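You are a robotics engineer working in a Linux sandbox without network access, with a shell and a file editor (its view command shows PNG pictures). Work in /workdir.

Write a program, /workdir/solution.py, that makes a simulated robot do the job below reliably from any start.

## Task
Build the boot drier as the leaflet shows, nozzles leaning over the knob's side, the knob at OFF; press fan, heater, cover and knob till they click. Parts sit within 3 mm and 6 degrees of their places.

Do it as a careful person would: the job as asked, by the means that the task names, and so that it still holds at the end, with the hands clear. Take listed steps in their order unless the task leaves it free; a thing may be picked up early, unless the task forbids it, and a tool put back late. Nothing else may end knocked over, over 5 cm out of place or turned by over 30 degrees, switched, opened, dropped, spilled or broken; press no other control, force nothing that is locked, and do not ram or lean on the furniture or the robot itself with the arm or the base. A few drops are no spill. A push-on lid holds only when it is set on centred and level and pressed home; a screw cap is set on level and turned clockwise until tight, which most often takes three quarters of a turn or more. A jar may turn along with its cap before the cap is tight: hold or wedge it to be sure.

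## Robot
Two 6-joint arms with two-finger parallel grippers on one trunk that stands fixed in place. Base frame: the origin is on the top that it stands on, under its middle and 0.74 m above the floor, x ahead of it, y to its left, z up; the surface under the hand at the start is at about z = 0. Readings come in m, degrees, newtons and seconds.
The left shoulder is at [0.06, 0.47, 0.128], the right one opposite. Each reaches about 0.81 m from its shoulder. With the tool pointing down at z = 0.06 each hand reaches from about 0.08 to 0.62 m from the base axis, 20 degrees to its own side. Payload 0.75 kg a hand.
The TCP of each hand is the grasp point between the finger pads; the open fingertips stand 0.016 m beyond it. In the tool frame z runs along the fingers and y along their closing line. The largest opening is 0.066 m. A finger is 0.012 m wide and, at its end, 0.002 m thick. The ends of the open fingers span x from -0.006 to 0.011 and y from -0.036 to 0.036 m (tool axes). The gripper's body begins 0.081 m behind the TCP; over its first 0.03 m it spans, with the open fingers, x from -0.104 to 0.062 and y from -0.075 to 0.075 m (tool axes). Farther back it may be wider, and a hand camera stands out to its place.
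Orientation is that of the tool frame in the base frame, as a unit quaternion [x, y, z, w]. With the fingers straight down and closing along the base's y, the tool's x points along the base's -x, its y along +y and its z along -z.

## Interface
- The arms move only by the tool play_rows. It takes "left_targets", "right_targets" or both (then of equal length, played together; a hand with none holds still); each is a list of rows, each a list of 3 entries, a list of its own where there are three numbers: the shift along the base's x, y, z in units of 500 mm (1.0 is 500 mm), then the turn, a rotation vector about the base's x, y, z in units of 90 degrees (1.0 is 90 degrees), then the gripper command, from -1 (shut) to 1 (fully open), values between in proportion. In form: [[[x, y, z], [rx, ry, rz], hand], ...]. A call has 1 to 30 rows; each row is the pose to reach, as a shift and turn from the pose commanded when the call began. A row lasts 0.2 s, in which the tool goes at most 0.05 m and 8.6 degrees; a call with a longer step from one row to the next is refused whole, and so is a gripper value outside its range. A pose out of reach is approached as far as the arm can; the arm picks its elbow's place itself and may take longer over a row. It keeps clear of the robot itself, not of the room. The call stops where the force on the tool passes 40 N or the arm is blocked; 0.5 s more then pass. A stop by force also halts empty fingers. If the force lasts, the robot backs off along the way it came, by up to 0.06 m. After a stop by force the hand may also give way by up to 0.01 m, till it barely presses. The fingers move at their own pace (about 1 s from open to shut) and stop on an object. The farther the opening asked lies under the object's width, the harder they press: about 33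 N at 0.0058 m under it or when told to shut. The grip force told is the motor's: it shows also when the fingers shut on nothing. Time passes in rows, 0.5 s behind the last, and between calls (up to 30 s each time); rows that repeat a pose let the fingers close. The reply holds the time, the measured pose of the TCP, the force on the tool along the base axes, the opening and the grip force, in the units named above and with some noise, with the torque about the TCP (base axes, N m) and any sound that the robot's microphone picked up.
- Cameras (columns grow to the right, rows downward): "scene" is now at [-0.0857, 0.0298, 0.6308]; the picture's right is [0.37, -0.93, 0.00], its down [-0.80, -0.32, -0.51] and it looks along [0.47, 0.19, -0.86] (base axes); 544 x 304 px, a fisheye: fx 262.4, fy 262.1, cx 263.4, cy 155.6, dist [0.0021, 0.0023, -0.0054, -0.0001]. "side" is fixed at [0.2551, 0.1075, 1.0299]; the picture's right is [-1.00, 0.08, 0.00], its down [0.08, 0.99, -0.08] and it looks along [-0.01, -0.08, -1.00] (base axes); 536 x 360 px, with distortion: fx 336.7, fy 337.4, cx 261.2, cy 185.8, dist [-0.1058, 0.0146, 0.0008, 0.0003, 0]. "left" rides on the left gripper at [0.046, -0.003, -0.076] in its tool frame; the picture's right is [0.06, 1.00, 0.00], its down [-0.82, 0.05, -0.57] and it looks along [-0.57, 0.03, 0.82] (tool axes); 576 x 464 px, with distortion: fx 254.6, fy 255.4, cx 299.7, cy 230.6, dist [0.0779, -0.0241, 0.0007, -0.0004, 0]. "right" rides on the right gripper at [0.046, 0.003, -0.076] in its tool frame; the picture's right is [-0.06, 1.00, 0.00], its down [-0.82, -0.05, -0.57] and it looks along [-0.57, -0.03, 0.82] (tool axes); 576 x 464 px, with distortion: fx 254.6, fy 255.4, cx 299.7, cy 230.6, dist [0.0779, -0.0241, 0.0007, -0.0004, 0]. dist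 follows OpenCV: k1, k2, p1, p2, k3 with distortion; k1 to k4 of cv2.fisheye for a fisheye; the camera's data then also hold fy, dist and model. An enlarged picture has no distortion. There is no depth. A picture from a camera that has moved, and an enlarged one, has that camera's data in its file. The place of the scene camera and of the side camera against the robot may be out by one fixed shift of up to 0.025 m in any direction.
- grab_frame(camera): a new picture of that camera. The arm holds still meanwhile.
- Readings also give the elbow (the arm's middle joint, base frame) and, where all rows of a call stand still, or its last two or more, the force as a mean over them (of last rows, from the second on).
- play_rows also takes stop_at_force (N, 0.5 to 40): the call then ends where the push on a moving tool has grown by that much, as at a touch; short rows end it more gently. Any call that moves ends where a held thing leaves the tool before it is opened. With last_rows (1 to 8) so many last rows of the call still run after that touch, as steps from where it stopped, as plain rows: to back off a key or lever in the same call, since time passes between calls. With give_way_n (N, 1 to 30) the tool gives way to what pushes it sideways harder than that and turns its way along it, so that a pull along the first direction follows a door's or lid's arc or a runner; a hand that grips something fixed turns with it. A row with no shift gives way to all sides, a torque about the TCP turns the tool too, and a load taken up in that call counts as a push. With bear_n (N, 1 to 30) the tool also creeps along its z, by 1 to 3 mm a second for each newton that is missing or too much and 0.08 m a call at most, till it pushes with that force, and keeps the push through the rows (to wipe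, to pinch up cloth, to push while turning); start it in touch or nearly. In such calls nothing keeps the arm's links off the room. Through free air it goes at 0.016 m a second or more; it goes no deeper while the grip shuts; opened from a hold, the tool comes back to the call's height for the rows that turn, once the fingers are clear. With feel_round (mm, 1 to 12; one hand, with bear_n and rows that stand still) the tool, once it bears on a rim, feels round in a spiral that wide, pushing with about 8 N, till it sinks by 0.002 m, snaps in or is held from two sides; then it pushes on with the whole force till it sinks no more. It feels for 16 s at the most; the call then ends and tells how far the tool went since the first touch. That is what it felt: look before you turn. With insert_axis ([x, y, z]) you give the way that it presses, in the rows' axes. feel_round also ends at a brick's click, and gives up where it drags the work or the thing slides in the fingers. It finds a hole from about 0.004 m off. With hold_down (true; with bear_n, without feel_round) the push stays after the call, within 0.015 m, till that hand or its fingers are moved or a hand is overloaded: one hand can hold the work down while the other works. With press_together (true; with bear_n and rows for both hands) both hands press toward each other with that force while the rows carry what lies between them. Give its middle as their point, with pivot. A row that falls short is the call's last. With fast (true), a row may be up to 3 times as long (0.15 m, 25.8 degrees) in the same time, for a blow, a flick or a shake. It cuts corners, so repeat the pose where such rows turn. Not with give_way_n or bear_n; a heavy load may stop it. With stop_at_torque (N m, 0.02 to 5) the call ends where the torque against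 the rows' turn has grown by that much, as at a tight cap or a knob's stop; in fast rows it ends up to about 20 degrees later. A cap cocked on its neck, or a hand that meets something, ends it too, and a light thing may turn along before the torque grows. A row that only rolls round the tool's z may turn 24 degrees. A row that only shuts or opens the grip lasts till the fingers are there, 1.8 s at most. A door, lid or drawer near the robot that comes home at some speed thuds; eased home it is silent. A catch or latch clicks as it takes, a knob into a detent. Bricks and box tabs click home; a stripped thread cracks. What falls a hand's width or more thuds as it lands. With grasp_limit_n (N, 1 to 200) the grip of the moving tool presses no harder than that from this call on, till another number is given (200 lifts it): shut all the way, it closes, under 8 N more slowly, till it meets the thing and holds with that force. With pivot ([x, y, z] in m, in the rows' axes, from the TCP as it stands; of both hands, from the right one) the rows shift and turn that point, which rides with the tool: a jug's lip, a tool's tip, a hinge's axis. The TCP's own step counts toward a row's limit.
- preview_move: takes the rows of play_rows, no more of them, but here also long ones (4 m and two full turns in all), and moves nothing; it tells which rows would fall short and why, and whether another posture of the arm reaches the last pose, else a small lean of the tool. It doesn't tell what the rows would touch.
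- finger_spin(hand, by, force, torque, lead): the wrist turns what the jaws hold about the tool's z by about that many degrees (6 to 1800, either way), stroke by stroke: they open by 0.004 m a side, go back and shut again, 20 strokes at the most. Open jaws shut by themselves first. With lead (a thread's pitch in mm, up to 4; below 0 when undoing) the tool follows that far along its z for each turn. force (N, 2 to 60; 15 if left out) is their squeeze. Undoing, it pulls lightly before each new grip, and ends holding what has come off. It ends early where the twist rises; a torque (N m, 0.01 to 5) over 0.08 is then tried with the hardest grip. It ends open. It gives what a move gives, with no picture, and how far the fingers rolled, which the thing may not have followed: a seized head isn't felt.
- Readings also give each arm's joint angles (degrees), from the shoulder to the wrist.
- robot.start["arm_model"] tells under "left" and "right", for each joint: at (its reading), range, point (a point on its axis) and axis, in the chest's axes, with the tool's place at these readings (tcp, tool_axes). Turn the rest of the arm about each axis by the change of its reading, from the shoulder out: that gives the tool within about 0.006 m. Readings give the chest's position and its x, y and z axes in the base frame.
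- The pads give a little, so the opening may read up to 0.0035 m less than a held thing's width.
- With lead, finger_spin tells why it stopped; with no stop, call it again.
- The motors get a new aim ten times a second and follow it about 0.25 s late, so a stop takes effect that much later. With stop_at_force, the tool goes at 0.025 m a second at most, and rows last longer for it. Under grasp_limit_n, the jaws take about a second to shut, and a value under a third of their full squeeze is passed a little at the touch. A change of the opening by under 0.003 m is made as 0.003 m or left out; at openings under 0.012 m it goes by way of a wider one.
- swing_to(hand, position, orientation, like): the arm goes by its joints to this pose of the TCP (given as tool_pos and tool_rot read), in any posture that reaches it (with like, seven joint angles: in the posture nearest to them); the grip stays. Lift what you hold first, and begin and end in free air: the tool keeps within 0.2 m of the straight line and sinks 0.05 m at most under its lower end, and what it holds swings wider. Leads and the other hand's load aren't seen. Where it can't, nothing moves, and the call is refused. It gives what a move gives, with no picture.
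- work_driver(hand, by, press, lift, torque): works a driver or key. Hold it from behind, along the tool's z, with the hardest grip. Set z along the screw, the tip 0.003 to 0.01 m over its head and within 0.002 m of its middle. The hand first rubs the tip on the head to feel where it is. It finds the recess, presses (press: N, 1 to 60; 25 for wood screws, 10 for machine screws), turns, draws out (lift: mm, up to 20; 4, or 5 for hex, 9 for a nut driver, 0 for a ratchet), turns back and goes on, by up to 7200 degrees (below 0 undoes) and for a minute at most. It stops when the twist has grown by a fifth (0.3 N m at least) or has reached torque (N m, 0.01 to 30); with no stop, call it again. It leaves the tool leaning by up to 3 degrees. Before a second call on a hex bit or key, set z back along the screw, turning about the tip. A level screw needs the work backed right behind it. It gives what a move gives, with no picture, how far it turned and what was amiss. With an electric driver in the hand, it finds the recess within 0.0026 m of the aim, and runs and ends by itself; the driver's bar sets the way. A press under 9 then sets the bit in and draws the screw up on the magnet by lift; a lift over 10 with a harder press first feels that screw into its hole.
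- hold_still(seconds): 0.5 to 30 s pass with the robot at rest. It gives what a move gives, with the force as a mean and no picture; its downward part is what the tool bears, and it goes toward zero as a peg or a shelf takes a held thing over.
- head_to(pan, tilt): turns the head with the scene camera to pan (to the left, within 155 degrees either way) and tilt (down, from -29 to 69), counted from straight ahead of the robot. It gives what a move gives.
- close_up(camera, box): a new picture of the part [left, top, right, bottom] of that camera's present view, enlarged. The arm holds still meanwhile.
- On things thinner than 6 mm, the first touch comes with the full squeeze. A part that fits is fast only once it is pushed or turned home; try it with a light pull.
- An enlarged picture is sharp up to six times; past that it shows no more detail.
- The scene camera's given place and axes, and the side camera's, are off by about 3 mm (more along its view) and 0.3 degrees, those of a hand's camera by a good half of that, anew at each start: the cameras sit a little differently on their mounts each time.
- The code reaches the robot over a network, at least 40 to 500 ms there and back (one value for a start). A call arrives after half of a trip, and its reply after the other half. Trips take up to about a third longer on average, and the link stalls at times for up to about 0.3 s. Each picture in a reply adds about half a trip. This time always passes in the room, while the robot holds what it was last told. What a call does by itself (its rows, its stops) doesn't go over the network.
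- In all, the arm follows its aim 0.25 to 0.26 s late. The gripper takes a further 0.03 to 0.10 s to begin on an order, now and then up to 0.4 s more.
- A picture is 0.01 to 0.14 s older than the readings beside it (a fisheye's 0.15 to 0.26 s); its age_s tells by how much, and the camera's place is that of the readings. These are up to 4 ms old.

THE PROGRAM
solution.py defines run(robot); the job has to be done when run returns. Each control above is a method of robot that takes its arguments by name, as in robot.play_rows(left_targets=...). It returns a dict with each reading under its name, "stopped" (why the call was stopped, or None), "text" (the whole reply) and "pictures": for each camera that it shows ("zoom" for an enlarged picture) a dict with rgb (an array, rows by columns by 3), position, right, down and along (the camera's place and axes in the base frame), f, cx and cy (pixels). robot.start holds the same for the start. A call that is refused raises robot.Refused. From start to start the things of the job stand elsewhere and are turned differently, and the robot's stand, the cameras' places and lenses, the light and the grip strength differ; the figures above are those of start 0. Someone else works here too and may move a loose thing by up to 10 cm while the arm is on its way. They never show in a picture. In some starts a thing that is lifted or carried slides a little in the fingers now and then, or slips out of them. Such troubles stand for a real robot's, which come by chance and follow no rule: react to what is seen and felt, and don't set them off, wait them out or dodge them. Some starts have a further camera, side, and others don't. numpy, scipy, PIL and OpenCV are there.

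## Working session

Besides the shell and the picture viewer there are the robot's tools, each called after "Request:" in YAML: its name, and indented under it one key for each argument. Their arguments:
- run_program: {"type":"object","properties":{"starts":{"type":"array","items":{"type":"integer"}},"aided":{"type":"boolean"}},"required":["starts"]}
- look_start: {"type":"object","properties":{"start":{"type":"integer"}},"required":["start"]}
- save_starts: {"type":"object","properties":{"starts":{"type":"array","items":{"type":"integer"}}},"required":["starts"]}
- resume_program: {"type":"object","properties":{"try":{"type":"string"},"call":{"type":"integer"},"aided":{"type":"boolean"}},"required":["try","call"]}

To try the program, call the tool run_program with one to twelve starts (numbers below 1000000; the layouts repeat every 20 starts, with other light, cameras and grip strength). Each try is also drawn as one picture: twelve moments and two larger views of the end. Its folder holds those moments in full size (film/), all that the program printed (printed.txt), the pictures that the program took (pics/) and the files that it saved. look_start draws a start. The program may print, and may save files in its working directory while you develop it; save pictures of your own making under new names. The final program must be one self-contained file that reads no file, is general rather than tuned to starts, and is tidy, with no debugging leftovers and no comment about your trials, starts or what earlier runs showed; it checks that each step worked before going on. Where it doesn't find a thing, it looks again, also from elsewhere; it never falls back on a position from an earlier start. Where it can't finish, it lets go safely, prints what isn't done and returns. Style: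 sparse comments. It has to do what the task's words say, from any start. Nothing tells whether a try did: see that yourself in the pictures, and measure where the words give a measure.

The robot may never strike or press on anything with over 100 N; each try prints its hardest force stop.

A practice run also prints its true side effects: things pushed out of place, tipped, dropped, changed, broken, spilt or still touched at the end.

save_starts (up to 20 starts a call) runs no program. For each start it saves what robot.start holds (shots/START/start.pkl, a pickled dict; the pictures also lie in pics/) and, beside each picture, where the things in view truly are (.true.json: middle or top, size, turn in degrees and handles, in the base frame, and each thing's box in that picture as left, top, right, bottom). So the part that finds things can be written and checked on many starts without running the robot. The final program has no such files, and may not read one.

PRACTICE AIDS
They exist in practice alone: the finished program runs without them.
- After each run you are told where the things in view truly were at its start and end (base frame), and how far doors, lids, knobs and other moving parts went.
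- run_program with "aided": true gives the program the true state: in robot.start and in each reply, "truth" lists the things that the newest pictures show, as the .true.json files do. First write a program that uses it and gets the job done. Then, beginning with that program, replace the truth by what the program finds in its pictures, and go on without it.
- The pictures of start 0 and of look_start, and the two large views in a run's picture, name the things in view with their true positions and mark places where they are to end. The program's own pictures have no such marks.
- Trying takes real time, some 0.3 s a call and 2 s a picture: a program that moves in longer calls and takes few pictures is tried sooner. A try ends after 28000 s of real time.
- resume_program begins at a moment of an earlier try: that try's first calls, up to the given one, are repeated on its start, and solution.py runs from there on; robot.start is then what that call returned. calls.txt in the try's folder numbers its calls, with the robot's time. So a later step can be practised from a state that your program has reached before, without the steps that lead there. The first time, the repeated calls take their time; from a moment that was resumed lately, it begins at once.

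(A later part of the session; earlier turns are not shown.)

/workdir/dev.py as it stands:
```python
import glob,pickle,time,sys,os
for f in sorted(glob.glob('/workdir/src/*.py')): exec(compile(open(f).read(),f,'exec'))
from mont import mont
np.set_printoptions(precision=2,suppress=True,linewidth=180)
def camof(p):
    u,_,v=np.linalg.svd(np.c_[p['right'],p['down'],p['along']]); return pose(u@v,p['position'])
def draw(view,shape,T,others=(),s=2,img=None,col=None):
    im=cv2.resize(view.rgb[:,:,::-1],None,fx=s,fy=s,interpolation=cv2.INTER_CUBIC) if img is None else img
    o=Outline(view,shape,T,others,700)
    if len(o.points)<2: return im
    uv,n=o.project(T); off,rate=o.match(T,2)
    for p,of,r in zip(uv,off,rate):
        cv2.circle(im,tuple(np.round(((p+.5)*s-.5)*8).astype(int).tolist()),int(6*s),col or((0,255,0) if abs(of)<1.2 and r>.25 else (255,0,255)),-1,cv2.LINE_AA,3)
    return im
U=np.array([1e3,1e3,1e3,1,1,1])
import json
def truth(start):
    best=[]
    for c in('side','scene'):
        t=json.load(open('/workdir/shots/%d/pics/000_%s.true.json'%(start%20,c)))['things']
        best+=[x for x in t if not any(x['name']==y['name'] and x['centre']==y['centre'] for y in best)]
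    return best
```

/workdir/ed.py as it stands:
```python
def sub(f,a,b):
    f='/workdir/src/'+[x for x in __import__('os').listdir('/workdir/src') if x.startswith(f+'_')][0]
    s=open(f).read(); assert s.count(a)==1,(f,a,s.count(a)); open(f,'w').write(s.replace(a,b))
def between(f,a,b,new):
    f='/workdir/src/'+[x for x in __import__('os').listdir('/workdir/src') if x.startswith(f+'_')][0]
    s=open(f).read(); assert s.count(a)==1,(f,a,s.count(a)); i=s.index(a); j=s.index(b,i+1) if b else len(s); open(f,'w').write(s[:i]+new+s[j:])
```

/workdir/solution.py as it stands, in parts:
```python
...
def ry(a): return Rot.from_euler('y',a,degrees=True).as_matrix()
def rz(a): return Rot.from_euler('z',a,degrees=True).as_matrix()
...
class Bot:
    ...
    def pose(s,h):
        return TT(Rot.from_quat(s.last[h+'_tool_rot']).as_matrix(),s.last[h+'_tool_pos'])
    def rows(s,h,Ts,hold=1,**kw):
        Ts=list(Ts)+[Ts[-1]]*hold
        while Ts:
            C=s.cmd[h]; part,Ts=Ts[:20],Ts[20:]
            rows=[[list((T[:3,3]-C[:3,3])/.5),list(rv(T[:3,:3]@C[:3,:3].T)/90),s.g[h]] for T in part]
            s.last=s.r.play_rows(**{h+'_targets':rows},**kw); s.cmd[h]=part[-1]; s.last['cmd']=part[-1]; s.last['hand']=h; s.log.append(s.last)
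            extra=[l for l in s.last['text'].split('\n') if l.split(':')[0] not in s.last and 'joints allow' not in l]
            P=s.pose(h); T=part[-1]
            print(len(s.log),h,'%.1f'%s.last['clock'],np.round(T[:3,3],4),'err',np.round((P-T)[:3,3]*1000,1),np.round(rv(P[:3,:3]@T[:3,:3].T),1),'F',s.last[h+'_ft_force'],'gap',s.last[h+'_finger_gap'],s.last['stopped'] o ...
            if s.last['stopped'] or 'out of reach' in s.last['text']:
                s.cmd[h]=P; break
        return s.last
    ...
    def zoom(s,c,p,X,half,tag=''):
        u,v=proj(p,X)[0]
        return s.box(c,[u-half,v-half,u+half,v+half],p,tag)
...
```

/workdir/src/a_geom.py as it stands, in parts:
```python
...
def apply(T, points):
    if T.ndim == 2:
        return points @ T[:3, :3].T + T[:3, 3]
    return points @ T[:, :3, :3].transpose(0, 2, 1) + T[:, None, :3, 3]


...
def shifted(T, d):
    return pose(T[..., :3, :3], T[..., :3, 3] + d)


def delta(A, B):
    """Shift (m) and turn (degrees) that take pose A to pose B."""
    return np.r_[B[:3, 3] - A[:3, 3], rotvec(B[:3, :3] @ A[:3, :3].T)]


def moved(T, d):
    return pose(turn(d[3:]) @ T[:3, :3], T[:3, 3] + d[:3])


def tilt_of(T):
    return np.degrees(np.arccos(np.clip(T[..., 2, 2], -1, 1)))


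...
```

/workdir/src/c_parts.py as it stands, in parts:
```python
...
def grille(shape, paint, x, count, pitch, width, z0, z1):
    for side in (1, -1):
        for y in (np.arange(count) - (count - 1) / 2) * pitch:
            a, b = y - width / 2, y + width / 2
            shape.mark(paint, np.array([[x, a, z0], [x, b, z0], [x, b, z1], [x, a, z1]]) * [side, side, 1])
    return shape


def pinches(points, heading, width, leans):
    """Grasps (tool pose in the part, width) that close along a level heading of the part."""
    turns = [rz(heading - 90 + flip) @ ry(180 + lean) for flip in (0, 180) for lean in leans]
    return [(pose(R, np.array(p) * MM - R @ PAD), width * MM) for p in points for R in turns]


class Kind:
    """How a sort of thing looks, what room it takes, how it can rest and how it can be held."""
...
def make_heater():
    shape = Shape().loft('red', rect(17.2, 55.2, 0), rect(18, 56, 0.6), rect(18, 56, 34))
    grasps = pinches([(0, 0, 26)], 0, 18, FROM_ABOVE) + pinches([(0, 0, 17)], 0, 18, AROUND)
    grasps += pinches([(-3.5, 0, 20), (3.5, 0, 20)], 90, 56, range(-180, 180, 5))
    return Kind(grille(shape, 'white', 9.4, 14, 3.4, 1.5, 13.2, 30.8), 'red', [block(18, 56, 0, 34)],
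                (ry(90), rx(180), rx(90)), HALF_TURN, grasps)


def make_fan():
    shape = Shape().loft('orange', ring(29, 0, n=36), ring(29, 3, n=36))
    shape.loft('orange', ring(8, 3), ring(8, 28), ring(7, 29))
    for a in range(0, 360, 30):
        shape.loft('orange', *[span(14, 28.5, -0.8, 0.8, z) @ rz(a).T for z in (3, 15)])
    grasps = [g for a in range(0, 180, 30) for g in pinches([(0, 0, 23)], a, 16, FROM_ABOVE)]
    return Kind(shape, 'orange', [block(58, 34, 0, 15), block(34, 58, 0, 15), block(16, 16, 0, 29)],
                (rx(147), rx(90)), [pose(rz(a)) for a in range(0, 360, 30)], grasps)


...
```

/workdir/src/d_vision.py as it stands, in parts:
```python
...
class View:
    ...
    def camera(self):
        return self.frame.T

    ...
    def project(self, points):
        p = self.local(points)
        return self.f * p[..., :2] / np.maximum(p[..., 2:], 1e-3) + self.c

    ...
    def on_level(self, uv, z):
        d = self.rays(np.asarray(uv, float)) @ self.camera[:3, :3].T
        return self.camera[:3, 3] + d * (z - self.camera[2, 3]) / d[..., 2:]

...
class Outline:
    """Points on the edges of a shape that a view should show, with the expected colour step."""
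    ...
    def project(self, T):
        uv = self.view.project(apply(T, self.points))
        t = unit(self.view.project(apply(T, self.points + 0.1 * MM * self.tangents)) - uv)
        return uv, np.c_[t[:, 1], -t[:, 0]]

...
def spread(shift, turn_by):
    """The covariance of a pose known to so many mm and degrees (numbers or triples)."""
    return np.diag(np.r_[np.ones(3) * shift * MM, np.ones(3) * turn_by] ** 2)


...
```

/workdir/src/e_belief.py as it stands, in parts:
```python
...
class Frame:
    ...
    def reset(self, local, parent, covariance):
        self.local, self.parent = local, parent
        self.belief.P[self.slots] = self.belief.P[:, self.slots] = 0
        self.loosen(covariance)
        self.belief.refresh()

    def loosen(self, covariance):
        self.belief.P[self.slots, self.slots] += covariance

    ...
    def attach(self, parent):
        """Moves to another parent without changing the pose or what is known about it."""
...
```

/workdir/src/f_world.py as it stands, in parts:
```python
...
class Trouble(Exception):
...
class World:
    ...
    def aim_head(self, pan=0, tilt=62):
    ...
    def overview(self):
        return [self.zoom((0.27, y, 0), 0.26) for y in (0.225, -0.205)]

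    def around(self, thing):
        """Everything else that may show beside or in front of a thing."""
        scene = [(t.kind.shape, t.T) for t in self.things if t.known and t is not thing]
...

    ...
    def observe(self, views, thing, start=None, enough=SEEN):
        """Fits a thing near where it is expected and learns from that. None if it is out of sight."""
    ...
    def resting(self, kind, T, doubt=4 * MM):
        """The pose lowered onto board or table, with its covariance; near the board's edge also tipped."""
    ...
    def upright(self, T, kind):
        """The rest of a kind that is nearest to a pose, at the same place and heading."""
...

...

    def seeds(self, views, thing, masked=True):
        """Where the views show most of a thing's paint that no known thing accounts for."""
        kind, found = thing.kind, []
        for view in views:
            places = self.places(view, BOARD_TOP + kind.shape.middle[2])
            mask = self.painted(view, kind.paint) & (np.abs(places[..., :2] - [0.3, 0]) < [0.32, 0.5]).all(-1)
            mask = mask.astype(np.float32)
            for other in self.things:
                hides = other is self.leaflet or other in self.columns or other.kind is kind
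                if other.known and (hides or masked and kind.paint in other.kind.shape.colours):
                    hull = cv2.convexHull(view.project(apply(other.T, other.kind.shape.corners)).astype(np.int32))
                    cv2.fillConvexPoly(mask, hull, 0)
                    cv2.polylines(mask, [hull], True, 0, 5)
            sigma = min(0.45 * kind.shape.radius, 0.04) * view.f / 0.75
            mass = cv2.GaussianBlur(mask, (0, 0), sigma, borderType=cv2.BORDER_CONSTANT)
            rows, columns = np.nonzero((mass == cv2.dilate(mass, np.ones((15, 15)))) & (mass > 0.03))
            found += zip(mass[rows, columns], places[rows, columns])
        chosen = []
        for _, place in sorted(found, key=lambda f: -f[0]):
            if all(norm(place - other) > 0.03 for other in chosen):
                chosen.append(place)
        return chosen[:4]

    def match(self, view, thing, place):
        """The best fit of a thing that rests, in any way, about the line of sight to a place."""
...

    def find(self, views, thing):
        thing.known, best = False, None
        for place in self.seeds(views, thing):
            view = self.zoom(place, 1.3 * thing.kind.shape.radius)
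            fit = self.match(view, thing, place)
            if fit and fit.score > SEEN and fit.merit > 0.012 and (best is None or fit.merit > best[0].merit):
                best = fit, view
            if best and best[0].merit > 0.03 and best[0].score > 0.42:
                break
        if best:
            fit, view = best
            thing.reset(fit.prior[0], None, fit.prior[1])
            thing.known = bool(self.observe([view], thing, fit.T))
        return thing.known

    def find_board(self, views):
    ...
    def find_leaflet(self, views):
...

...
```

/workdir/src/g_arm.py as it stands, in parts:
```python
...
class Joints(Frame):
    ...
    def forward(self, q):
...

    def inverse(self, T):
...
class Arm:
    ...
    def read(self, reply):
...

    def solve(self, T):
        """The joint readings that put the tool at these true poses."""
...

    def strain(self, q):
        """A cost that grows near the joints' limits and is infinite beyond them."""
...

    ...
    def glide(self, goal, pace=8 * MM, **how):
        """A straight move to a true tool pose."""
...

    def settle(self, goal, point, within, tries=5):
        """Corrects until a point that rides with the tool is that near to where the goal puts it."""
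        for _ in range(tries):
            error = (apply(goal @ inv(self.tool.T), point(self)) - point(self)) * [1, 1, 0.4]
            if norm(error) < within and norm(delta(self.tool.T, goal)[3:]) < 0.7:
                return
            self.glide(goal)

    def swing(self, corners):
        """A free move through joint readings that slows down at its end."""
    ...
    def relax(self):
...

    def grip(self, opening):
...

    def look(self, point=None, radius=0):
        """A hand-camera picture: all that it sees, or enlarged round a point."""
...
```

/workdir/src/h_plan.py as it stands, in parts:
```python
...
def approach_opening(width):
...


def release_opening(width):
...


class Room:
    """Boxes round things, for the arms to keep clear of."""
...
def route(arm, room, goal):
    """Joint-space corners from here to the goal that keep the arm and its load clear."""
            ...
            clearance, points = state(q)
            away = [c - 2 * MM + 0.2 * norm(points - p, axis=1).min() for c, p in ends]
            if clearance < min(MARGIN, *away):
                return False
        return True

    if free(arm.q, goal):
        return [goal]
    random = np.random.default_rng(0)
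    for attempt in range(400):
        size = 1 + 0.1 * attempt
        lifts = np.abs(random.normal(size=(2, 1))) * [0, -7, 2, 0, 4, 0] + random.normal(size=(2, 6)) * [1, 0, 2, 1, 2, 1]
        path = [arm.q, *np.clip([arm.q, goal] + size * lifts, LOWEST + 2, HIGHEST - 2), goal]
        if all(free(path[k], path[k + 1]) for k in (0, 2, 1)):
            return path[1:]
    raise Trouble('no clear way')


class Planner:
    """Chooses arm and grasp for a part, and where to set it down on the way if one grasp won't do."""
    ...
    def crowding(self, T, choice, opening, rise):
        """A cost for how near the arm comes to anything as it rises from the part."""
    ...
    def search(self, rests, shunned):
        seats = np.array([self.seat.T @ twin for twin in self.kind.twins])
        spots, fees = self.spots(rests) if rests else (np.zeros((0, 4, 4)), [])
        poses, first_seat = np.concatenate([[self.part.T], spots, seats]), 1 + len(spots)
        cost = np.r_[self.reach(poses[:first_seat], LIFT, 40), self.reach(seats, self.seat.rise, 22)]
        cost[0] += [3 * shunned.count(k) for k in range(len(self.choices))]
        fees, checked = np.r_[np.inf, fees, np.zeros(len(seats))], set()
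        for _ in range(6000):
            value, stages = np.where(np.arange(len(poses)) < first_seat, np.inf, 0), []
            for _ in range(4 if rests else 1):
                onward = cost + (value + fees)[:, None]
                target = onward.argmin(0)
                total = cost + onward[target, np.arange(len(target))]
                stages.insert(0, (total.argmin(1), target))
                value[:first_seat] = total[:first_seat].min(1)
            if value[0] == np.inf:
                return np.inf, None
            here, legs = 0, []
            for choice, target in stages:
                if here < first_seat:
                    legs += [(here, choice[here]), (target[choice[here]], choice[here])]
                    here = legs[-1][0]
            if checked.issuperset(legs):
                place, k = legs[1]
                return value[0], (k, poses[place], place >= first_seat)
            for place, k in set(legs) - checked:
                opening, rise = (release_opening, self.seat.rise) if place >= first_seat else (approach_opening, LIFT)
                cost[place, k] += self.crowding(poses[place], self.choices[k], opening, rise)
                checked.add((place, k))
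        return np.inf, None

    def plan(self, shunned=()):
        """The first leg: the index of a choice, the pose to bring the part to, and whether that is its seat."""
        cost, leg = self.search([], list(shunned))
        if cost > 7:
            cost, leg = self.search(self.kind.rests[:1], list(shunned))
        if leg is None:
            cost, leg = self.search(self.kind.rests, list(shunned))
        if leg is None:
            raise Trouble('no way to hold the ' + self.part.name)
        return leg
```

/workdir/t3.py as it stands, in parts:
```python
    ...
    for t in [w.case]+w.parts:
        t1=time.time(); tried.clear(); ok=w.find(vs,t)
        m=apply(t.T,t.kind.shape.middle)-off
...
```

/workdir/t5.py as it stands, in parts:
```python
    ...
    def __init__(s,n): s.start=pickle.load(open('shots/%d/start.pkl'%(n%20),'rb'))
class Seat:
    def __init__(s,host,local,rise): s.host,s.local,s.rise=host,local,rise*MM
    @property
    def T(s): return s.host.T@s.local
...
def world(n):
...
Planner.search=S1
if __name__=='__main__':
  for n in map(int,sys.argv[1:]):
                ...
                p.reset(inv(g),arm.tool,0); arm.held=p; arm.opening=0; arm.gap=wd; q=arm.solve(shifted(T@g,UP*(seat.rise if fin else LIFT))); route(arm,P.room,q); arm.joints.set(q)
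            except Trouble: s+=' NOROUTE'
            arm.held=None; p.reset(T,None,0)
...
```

```bash
cd /workdir && python3 - <<'E'
from ed import *
sub('c',"pinches([(0, 0, 23)], a, 16, FROM_ABOVE)","pinches([(0, 0, 25)], a, 16, FROM_ABOVE)")
sub('c',"""    return Kind(grille(shape, 'white', 9.4""","""    grasps += [(at(0, 0, 17, ry(a)) @ T, w) for a in (-90, 90) for T, w in pinches([(0, 0, 2)], 0, 34, (-20, 0, 20))]
    return Kind(grille(shape, 'white', 9.4""")
between('h',"    random = np.random.default_rng(0)","    raise Trouble('no clear way')","""    def detour(q, size):
        if random.random() < 0.4:
            return q + size * (random.normal(size=6) * [1, 0, 2, 1, 2, 1] + random.random() * np.array([0, -12, 3, 0, 7, 0]))
        T = arm.joints.forward(q)
        away = random.random() * UP - random.random() * T[:3, 2] + 0.3 * random.normal(size=3)
        return arm.joints.inverse(shifted(T, 0.06 * size * away))

    random, exits = np.random.default_rng(0), ([arm.q], [goal])
    for attempt in range(500):
        end = attempt % 2
        own, other = exits[end], exits[1 - end]
        q = np.clip(detour(own[0], 1 + 0.03 * attempt ** 0.9), LOWEST + 2, HIGHEST - 2)
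        if free(own[0], q):
            own.append(q)
            for p in other[:1] + other[:0:-1][:4]:
                if free(p, q):
                    return [c for c in ([p, q] if end else [q, p]) if c is not arm.q and c is not goal] + [goal]
""")
sub('h',"""        fees, checked = np.r_[np.inf, fees, np.zeros(len(seats))], set()
        for _ in range(6000):
""","""        fees, checked = np.r_[np.inf, fees, np.zeros(len(seats))], set()

        def check(legs):
            for place, k in set(legs) - checked:
                opening, rise = (release_opening, self.seat.rise) if place >= first_seat else (approach_opening, LIFT)
                cost[place, k] += self.crowding(poses[place], self.choices[k], opening, rise)
                checked.add((place, k))

        if rests:
            check((p, k) for p, k in zip(*np.nonzero(cost < np.inf)) if p == 0 or p >= first_seat)
        for _ in range(3000):
""")
between('h',"            for place, k in set(legs) - checked:\n                opening, rise = (release_opening, self.seat.rise) if place >= first_seat else (approach_opening, LIFT)\n                cost[place, k] += self.crowding(poses[place], self.choices[k], opening, rise)\n                checked.add((place, k))\n        return","        return np.inf, None\n\n    def plan","            check(legs)\n")
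sub('h',"if cost > 7:","if cost > 10:")
sub('f',"view.f / 0.75","view.f / norm(view.on_level(view.c, 0) - view.camera[:3, 3]) * 0.9")
sub('f',"def find(self, views, thing):","def find(self, views, thing, zoom):")
sub('f',"view = self.zoom(place, 1.3","view = zoom(place, 1.3")
sub('f',"def seeds(self, views, thing, masked=True):","def seeds(self, views, thing):")
sub('f',"(hides or masked and kind.paint","(hides or kind.paint")
sub('g',"""    def settle(self, goal, point, within, tries=5):
        \"\"\"Corrects until a point that rides with the tool is that near to where the goal puts it.\"\"\"
        for _ in range(tries):
            error = (apply(goal @ inv(self.tool.T), point(self)) - point(self)) * [1, 1, 0.4]
            if norm(error) < within and norm(delta(self.tool.T, goal)[3:]) < 0.7:
                return
            self.glide(goal)
""","""    def miss(self, goal):
        \"\"\"How far the tool, or the foot of its load, is from where a goal puts it; height counts less.\"\"\"
        local = self.held.local if self.held else EYE
        d = delta(self.tool.T @ local, goal @ local)
        return norm(d * [1, 1, 0.3, 0.5 * MM, 0.5 * MM, 0.5 * MM])

    def settle(self, goal, within=1 * MM, tries=5):
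        for _ in range(tries):
            if self.miss(goal) > within:
                self.glide(goal)
""")
E
sed -i 's/w.find(vs,t)/w.find(vs,t,w.zoom)/' t3.py
cat > src/i_job.py <<'E'


# ---------------------------------------------------------------- the job

SLIDE = spread((2, 0.2, 2), (0.5, 3, 0.5))
FIRM, LIGHT = 30, 9


class Seat:
    """A place in a host; entry and rise are heights above it: of its mouth, and of free air."""

    def __init__(self, parts, host, place, entry, rise, clicks=False):
        self.parts, self.host, self.local = parts, host, at(*place)
        self.entry, self.rise, self.clicks = entry * MM, rise * MM, clicks
        self.part, self.done, self.clicked = None, False, False

    @property
    def T(self):
        return self.host.T @ self.local


class Builder(World):
    def __init__(self, robot):
        super().__init__(robot)
        self.arms = [Arm(self, 'left', 1), Arm(self, 'right', -1)]
        self.shunned = []

    def loose(self):
        return [thing for thing in (self.case, *self.parts) if thing.parent is None]

    def travel(self, arm, q):
        if arm.strain(q) == np.inf:
            raise Trouble('out of reach')
        room = Room([(t.kind, t.T) for t in self.things if t.known and t is not arm.held])
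        arm.swing(route(arm, room, q))

    def park(self, *arms):
        for arm in arms:
            if np.abs(arm.q - arm.home).max() > 8:
                self.travel(arm, arm.home)

    def survey(self):
        """Finds every loose thing with the head camera, the arms out of its way."""
        self.park(*self.arms)
        for pan in (0, 15, -15):
            self.aim_head(pan)
            views = self.overview()
            if not (self.board.known or self.find_board(views)):
                continue
            self.leaflet.known = self.leaflet.known or self.find_leaflet(views)
            for thing in self.loose():
                if thing.known:
                    thing.loosen(spread((2, 2, 0.5), (1, 1, 2)))
                    thing.known = bool(self.observe([self.zoom(thing.middle, 1.3 * thing.kind.shape.radius)], thing))
            for thing in self.loose():
                thing.known = thing.known or self.find(views, thing, self.zoom)
            if all(thing.known for thing in self.loose()):
                return
        if not self.case.known:
            raise Trouble("can't find the case")

    def take_in(self, views, skip=()):
        """Learns from every known thing in these views, biggest first; returns those that aren't there."""
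        things = [t for t in (self.case, *self.parts) if t.known and t not in skip]
        things.sort(key=lambda t: -t.kind.shape.radius / norm(t.middle - views[0].camera[:3, 3]) ** 0.5)
        return [t for t in things if self.observe(views, t) is False]

    def calibrate(self, arm):
        """Looks over the board from a few places, which shows how the arm's readings are off."""
        for x, y, yaw, lean in ((230, 190, 25, 0), (260, 90, 70, 12), (330, 250, -10, -12)):
            T = at(x, y * arm.side, 205, rz(-yaw * arm.side) @ ry(180 - lean))
            self.travel(arm, arm.solve(T))
            views = [arm.look()]
            self.take_in(views, [t for t in self.parts if t not in self.take_in(views)])
        arm.calibrated = True

    def spot(self, views, thing, doubt):
        """Observes a thing that may have shifted, then once more as if it had shifted far."""
        for scale in (1, 16):
            thing.loosen(doubt * scale)
            if self.observe(views, thing):
                return True
        return False

    def pick(self, arm, part, grasp, width):
        planned, near = part.T, spread((1, 1, 0.3), (0.5, 0.5, 1.5))
        arm.grip(approach_opening(width))
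        self.travel(arm, arm.solve(shifted(planned @ grasp, UP * LIFT)))
        for height in (18 * MM, 0, 0):
            views = [arm.look()]
            gone = self.take_in(views, [part]) if height else []
            gone = [t for t in gone if norm(t.middle - part.middle) < 0.1 and not self.spot(views, t, near)]
            if gone or not self.spot(views, part, near):
                raise Trouble(f"the {(gone + [part])[0].name} isn't where it was")
            change = delta(planned @ grasp, part.T @ grasp)
            if norm(change[:3]) > 10 * MM or norm(change[3:]) > 12:
                raise Trouble(f'the {part.name} has moved')
            arm.settle(shifted(part.T @ grasp, UP * height))
            near = near / 9
        arm.grip(0)
        if not -5 * MM < arm.gap - width < 3 * MM:
            arm.grip(approach_opening(width))
            raise Trouble(f'missed the {part.name}')
        arm.held, arm.width = part, width
        error = delta(inv(grasp), inv(arm.tool.T) @ part.T) * [1, 0, 1, 0, 1, 0]
        part.reset(moved(inv(grasp), error), arm.tool, spread((1, 0.5, 1), (1.5, 2, 1.5)))
        arm.glide(shifted(arm.tool.T, UP * 14 * MM), 4 * MM)
        arm.glide(shifted(arm.tool.T, UP * (LIFT - 14 * MM)))
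        self.check_load(arm, [arm.look()], SLIDE)

    def check_load(self, arm, views, doubt):
        if arm.gap < arm.width - 5.5 * MM:
            raise Trouble(f'lost the {arm.held.name}')
        if not self.spot(views, arm.held, doubt):
            raise Trouble(f"can't see the {arm.held.name} in the hand")

    def bear_down(self, arm, down, depth, limit, until_click=False):
        """Goes along a line by small steps till it has gone that deep or bears that force."""
        start, free = arm.tool.T, arm.force
        sunk, push, clicked = 0, 0, False
        for _ in range(45):
            arm.glide(shifted(start, down * (sunk + (0.5 if push else 2) * MM)), push=push, learn=False)
            gain = (arm.tool.T - start)[:3, 3] @ down - sunk
            sunk, load, clicked = sunk + gain, (free - arm.force) @ down, clicked or arm.clicked
            if sunk > depth or gain < 0.8 * MM and (load > limit - 2 or until_click and clicked):
                break
            if gain < 0.8 * MM:
                push += min(4, max(limit - load, 1))
            elif load < 3:
                push = 0
        arm.relax()
        return sunk, clicked

    def let_go(self, arm, rise, opening):
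        part, arm.held = arm.held, None
        part.attach(None)
        arm.grip(opening)
        arm.glide(shifted(arm.tool.T, UP * rise), 5 * MM)

    def set_down(self, arm, part, T):
        self.travel(arm, arm.solve(shifted(T @ inv(part.local), UP * LIFT)))
        views = [arm.look()]
        self.take_in(views, [part])
        self.observe(views, self.board)
        self.check_load(arm, views, SLIDE)
        arm.settle(shifted(T @ inv(part.local), UP * 8 * MM))
        self.bear_down(arm, -UP, 16 * MM, 6)
        self.let_go(arm, LIFT, approach_opening(arm.width))
        level = self.resting(part.kind, self.upright(part.T, part.kind))[0][0]
        part.reset(level, None, spread((3, 3, 0.7), (0.7, 0.7, 3)))
        if not self.spot([arm.look()], part, spread(0.5, 0.5)):
            raise Trouble(f"the {part.name} didn't stay where it was put")

    def sight(self, arm, seat, doubt):
        """Measures the held part against its seat."""
        part = arm.held
        views = [arm.look()]
        hosts = [t for t in (self.case, self.cover, seat.host) if t is self.case or t.parent and t is not part]
        seen = [t for t in dict.fromkeys(hosts) if self.spot(views, t, spread(0.2, 0.1))]
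        if seat.host not in seen:
            raise Trouble(f"the {seat.host.name} isn't where it was")
        self.check_load(arm, views, doubt)
        if part is not self.cover:
            views = [arm.look(seat.T[:3, 3] + UP * seat.entry, 1.4 * part.kind.shape.radius)]
            self.observe(views, seat.host)
            self.observe(views, part)

    def insert(self, arm, part, seat, planned):
        twin = inv(seat.T) @ planned
        goal = lambda height: seat.T @ pose(p=UP * height) @ twin @ inv(part.local)
        self.travel(arm, arm.solve(goal(seat.rise)))
        self.sight(arm, seat, SLIDE)
        for attempt in range(3):
            for height, within in ((seat.entry + 12 * MM, 2 * MM), (seat.entry + 4 * MM, 0.7 * MM)):
                for _ in range(4):
                    arm.settle(goal(height), 0.7 * within)
                    self.sight(arm, seat, SLIDE / (100 if height < seat.entry + 5 * MM or not attempt else 1))
                    if arm.miss(goal(height)) < within:
                        break
            down, above = -seat.T[:3, 2], (arm.tool.T - goal(0))[:3, 3] @ seat.T[:3, 2]
            sunk, clicked = self.bear_down(arm, down, above + 6 * MM, LIGHT)
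            if above - sunk < seat.entry - 3.5 * MM:
                break
            arm.glide(shifted(arm.tool.T, -down * 10 * MM))
        else:
            raise Trouble(f"the {part.name} won't go in")
        if seat.clicks and not clicked:
            clicked = self.bear_down(arm, down, above - sunk + 6 * MM, FIRM, True)[1]
        seat.part, seat.clicked = part, clicked
        self.let_go(arm, seat.rise, release_opening(arm.width))
        part.reset(seat.local, seat.host, spread((0.4, 0.4, 3), (1, 1, 2)))
        views = [arm.look()]
        self.take_in(views, [part])
        seat.done = self.spot(views, part, spread(0.1, 0.1))

    def fill(self, seat):
        parts = [part for part in seat.parts if part.known and part.parent is None]
        if not parts:
            raise Trouble(f"can't find the {seat.parts[0].name}")
        part = min(parts, key=lambda p: norm(p.middle - seat.T[:3, 3]) + 0.3 * (tilt_of(p.T) > 45))
        for _ in range(5):
            planner = Planner(self, part, seat)
            k, target, final = planner.plan(self.shunned)
            arm, grasp, width = planner.choices[k]
            self.park(*(other for other in self.arms if other is not arm))
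            if not arm.calibrated:
                self.calibrate(arm)
                continue
            twin = inv(seat.T) @ target
            self.shunned.append(k)
            self.pick(arm, part, grasp, width)
            if final:
                return self.insert(arm, part, seat, seat.T @ twin)
            self.set_down(arm, part, target)
            self.shunned = []

    def recover(self):
        """Gets the hands empty and clear, then looks at everything anew."""
        for arm in self.arms:
            part = arm.held
            if part and arm.gap < arm.width - 5.5 * MM:
                part.attach(None)
                arm.held, part.known = None, False
            elif part:
                raise Trouble('still holding')
            if arm.tool.T[2, 3] < 0.06:
                arm.glide(shifted(arm.tool.T, UP * LIFT))
        self.survey()

    def seats(self):
        case, cover = self.case, self.cover
        yield Seat([self.filter], case, (-72, 0, 10), 18, 60)
        yield Seat([self.fan], case, (-8, 0, 19), 16, 52, True)
        yield Seat([self.heater], case, (62, 0, 10), 14, 60, True)
        yield Seat([cover], case, (0, 0, 47.8), 7.2, 35, True)
        for x in sorted((-60, 60), key=lambda x: -(cover.T @ at(x, 0, 0))[1, 3]):
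            yield Seat(self.tubes, cover, (x, 0, 10.2), 22.3, 42)
        for tube in sorted(self.tubes, key=lambda t: -t.T[1, 3]):
            yield Seat(self.nozzles, tube, (0, 0, 90), 20, 45)
        yield Seat([self.knob], case, (60, -70, 35), 9, 30, True)

    def build(self):
        for arm in self.arms:
            arm.swing([arm.home])
        self.survey()
        for seat in self.seats():
            self.shunned = []
            for _ in range(4):
                try:
                    self.fill(seat)
                except Trouble as trouble:
                    print('Trouble:', trouble)
                    self.recover()
                if seat.part:
                    break
            else:
                raise Trouble('gave up')
        self.park(*self.arms)


def run(robot):
    builder = Builder(robot)
    try:
        builder.build()
    except Trouble as trouble:
        print('Not done:', trouble)
E
cat > zdev.py <<'E'


# ================================================================ DEV ONLY
import time as _time, traceback as _tb, json as _json
np.set_printoptions(precision=1, suppress=True, linewidth=200)
_U = np.array([1e3, 1e3, 1e3, 1, 1, 1]); _S = dict(calls=0, pics=0, clock=0, t0=_time.time(), f=None, views=[], truth=None)
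def L(*a):
    if _S['f'] is None: _S['f'] = open('log.txt', 'w')
    print('%d %.0f' % (_S['calls'], _S['clock']), *a, file=_S['f'], flush=True)
class _Robot:
    def __init__(s, r): s.r, s.start, s.Refused = r, r.start, r.Refused
    def __getattr__(s, n):
        def call(**k):
            rep = getattr(s.r, n)(**k); _S['calls'] += 1; _S['clock'] = rep.get('clock', _S['clock'])
            extra = [l for l in rep['text'].split('\n') if l.split(':')[0] not in rep and 'joints allow' not in l] if n == 'play_rows' else []
            if extra or rep.get('stopped') or rep.get('sound'): L('TEXT', extra, rep.get('stopped'), rep.get('sound'))
            if rep.get('truth'): _S['truth'] = rep['truth']
            return rep
        return call
def _wrap(cls, name, before=None, after=None):
    f = getattr(cls, name)
    def g(s, *a, **k):
        c = before(s, *a, **k) if before else None
        r = f(s, *a, **k)
        if after: after(s, r, c, *a, **k)
        return r
    setattr(cls, name, g)
def _view(s, r, c, *a, **k):
    _S['pics'] += 1; s.n = _S['pics']; s.im = None
_wrap(View, '__init__', after=_view)
_F = [None]; _wrap(Fit, '__init__', after=lambda s, *a, **k: _F.__setitem__(0, s))
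def _draw(view, shape, T, others, ok):
    if view.im is None: view.im = cv2.resize(view.rgb[:, :, ::-1], None, fx=1.5, fy=1.5, interpolation=cv2.INTER_CUBIC)
    o = Outline(view, shape, T, others, 300)
    if len(o.points) > 1:
        uv, n = o.project(T); off, rate = o.match(T, 2)
        for p, of, r in zip(uv, off, rate):
            cv2.circle(view.im, tuple(np.round(((p + .5) * 1.5 - .5) * 8).astype(int).tolist()), 8, (0, 0, 255) if not ok else (0, 255, 0) if abs(of) < 1.2 and r > .25 else (255, 0, 255), -1, cv2.LINE_AA, 3)
    cv2.imwrite('v%03d.jpg' % view.n, view.im)
def _obs(s, r, T0, views, t, *a, **k):
    if r is None: return
    L('   obs v%d' % views[0].n, t.name, r, '%.2f' % _F[0].score, _F[0].seen, delta(T0, _F[0].T) * _U)
    _draw(views[0], t.kind.shape, t.T, s.around(t), r)
_wrap(World, 'observe', lambda s, views, t, *a, **k: t.T, _obs)
def _gl(s, r, c, goal, *a, **k):
    L('  glide', s.name[0], c * _U, 'err', delta(goal, s.tool.T) * _U, 'F', s.force, 'push %.0f' % k['push'] if 'push' in k else '', 'gap %.1f' % (s.gap * 1e3))
_wrap(Arm, 'glide', lambda s, goal, *a, **k: delta(s.tool.T, goal), _gl)
_wrap(Arm, 'swing', after=lambda s, r, c, cs: L('  swing', s.name[0], len(cs), s.q, 'err', s.q - cs[-1], 'off', s.joints.offsets))
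_wrap(Arm, 'grip', after=lambda s, r, c, o: L('  grip %.0f -> %.1f' % (o * 1e3, s.gap * 1e3), s.force))
_wrap(Builder, 'pick', lambda s, arm, p, g, w: L('PICK', arm.name, p.name, '%.0f' % (w * 1e3), 'lean %.0f' % (180 - tilt_of(p.T @ g)), p.middle * 1e3, 'tilt %.0f' % tilt_of(p.T)),
      lambda s, r, c, arm, p, g, w: L(' in hand', delta(inv(g), p.local) * _U))
_wrap(Builder, 'set_down', lambda s, arm, p, T: L('SET', p.name, T[:3, 3] * 1e3))
def _ins(s, r, c, arm, p, seat, *a):
    L('SEATED', p.name, seat.done, 'click', seat.clicked, delta(seat.local, p.local) * _U)
    _S.setdefault('sum', []).append('%s%s%s' % (p.name[:3], '*' if seat.clicked else '', '' if seat.done else '?'))
_wrap(Builder, 'insert', lambda s, arm, p, seat, T: L('INSERT', p.name, 'lean %.0f' % (180 - tilt_of(T @ inv(p.local)))), _ins)
def _rel(arm, seat):
    return min((delta(t, inv(seat.T) @ arm.held.T) * _U for t in arm.held.kind.twins), key=lambda d: norm(d[3:]))
_wrap(Builder, 'sight', after=lambda s, r, c, arm, seat, *a: (_S.__setitem__('seat', seat), L(' sight', _rel(arm, seat))))
_wrap(Builder, 'bear_down', after=lambda s, r, c, arm, *a, **k: L(' bore', '%.1f' % (r[0] * 1e3), r[1:], _rel(arm, _S['seat']) if arm.held and 'seat' in _S and arm.held in _S['seat'].parts else ''))
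_wrap(Builder, 'survey', after=lambda s, r, c: L('SURVEY', [t.name for t in s.things if not t.known]))
_wrap(Trouble, '__init__', lambda s, *a: L('TROUBLE', a))
_run = run
def run(robot):
    try: _run(_Robot(robot))
    except Exception: L(_tb.format_exc()); print(_tb.format_exc()[-500:])
    print(' '.join(_S.get('sum', [])), 'calls', _S['calls'], 'pics', _S['pics'], 'sim %.0f real %.0f' % (_S['clock'], _time.time() - _S['t0']))
E
cat > mk.sh <<'E'
cd /workdir; cat src/*.py > solution.py; [ "$1" = final ] || cat zdev.py >> solution.py; python3 -c "import ast;ast.parse(open('solution.py').read())"; python3 -m pyflakes solution.py 2>/dev/null | head
E
bash mk.sh; python3 - <<'E'
exec(open('/workdir/t5.py').read().split("if __name__")[0].replace("class Seat","class Seat0"))
w=world(0)
for a in w.arms:
    for x, y, yaw, lean in ((230, 190, 25, 0), (260, 90, 70, 12), (330, 250, -10, -12)):
        q=a.solve(at(x, y * a.side, 205, rz(-yaw * a.side) @ ry(180 - lean))); print(q,a.strain(q))
    print(a.home,a.q,a.camera.local[:3])
E
```

```text
[-58.74  -5.8  101.12   0.    84.69 -33.74] 0.17640807874275857
[-61.41   5.7   88.17  -1.85  74.26   8.9 ] 0.09410308588382023
[-34.39   3.49  91.    -8.38  94.1  -44.36] 0.35626531131492317
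[  0.   -36.47 111.97  -0.   104.49   0.  ] [-54.14  28.41  49.24   0.01 103.33 -53.79] [[ 0.06 -0.82 -0.57  0.05]
 [ 1.    0.05  0.03 -0.  ]
 [ 0.   -0.57  0.82 -0.07]]
[ 58.74  -5.8  101.12  -0.    84.69  33.74] 0.17640807874275857
[61.41  5.7  88.17  1.85 74.26 -8.9 ] 0.09410308588382023
[34.39  3.49 91.    8.38 94.1  44.36] 0.35626531131492317
[ -0.   -36.47 111.97   0.   104.49  -0.  ] [38.1  -3.79 94.09 -0.08 90.34 37.87] [[-0.06 -0.82 -0.57  0.05]
 [ 1.   -0.05 -0.03  0.  ]
 [ 0.   -0.57  0.82 -0.08]]
```

```bash
cd /workdir && python3 - <<'E'
from ed import *
sub('i',"""            self.take_in(views, [t for t in self.parts if t not in self.take_in(views)])
""","""            for thing in self.take_in(views):
                self.observe(views, thing)
""")
E
bash mk.sh
```

```text
(no output)
```

Request:
run_program:
  starts: [3,0]

```text
start 3: the program ran to its end; ended at 238 s after 121 calls; force stops 0; side effects: bd filter is still touched; picture: runs/008_start3/film.png
truly, at the start (base frame, m): drier case middle [0.313, 0.077, 0.034], turned -178.0 degrees; air filter middle [0.41, 0.19, 0.024], turned -90.0 degrees; air tube middle [0.274, -0.281, 0.061], turned 111.0 degrees; toe nozzle middle [0.413, 0.329, 0.04], turned 95.0 degrees; air tube middle [0.45, -0.27, 0.061], turned 120.0 degrees; toe nozzle middle [0.19, -0.274, 0.038], turned 157.0 degrees; fan wheel middle [0.248, 0.221, 0.021], turned 116.0 degrees; heater block middle [0.41, 0.25, 0.023], turned -90.0 degrees; drier cover middle [0.34, -0.165, 0.022], turned 0.0 degrees; timer knob middle [0.325, 0.286, 0.015], turned 118.0 degrees; drier kit board middle [0.34, 0.025, 0.008], turned -90.0 degrees; drier leaflet middle [0.6, 0.073, 0.133], turned -90.0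 degrees
truly, at the end (base frame, m): drier case middle [0.314, 0.077, 0.034], turned -178.0 degrees; air filter middle [0.385, 0.049, 0.062], turned -179.0 degrees; air tube middle [0.274, -0.281, 0.061], turned 111.0 degrees; toe nozzle middle [0.413, 0.329, 0.04], turned 95.0 degrees; air tube middle [0.45, -0.27, 0.061], turned 119.0 degrees; toe nozzle middle [0.19, -0.274, 0.038], turned 157.0 degrees; fan wheel middle [0.248, 0.221, 0.021], turned 116.0 degrees; heater block middle [0.41, 0.25, 0.023], turned -90.0 degrees; drier cover middle [0.34, -0.165, 0.022], turned 0.0 degrees; timer knob middle [0.325, 0.286, 0.015], turned 118.0 degrees; drier kit board middle [0.34, 0.025, 0.008], turned -90.0 degrees; drier leaflet middle [0.6, 0.073, 0.133], turned -90.0 degrees
Trouble: the filter won't go in
Not done: still holding
 calls 121 pics 47 sim 237 real 297

start 0: the program ran to its end; ended at 629 s after 346 calls; force stops 0; side effects: bd cover is still touched; bd cover does not stay where it was left; picture: runs/008_start0/film.png
truly, at the start (base frame, m): drier case middle [0.269, 0.042, 0.034], turned 23.0 degrees; air filter middle [0.41, 0.19, 0.024], turned -90.0 degrees; air tube middle [0.446, -0.273, 0.061], turned 100.0 degrees; toe nozzle middle [0.455, 0.272, 0.04], turned 17.0 degrees; air tube middle [0.374, -0.266, 0.061], turned -155.0 degrees; toe nozzle middle [0.234, -0.273, 0.04], turned -96.0 degrees; fan wheel middle [0.231, 0.214, 0.021], turned 120.0 degrees; heater block middle [0.378, 0.248, 0.015], turned -178.0 degrees; drier cover middle [0.34, -0.165, 0.022], turned 0.0 degrees; timer knob middle [0.305, 0.273, 0.015], turned -54.0 degrees; drier kit board middle [0.34, 0.025, 0.008], turned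 -90.0 degrees; drier leaflet middle [0.613, 0.127, 0.133], turned -94.0 degrees
truly, at the end (base frame, m): drier case middle [0.264, 0.051, 0.034], turned 21.0 degrees; air filter middle [0.189, 0.048, 0.038], turned -159.0 degrees; air tube middle [0.446, -0.273, 0.061], turned 100.0 degrees; toe nozzle middle [0.455, 0.272, 0.04], turned 17.0 degrees; air tube middle [0.374, -0.266, 0.061], turned -155.0 degrees; toe nozzle middle [0.234, -0.273, 0.04], turned -96.0 degrees; fan wheel middle [0.248, 0.071, 0.039], turned -43.0 degrees; heater block middle [0.314, 0.096, 0.035], turned 21.0 degrees; drier cover middle [0.257, 0.075, 0.101], turned 20.0 degrees; timer knob middle [0.303, 0.275, 0.015], turned -54.0 degrees; drier kit board middle [0.34, 0.025, 0.008], turned -90.0 degrees; drier leaflet middle [0.613, 0.127, 0.133], turned -94.0 degrees
Trouble: stopped in row 8 (left hand): the held thing left the tool; the commanded pose is now the measured one
Trouble: missed the cover
Trouble: missed the cover
Trouble: missed the cover
Trouble: the case isn't where it was
Not done: still holding
fil fan hea calls 346 pics 114 sim 629 real 593
```

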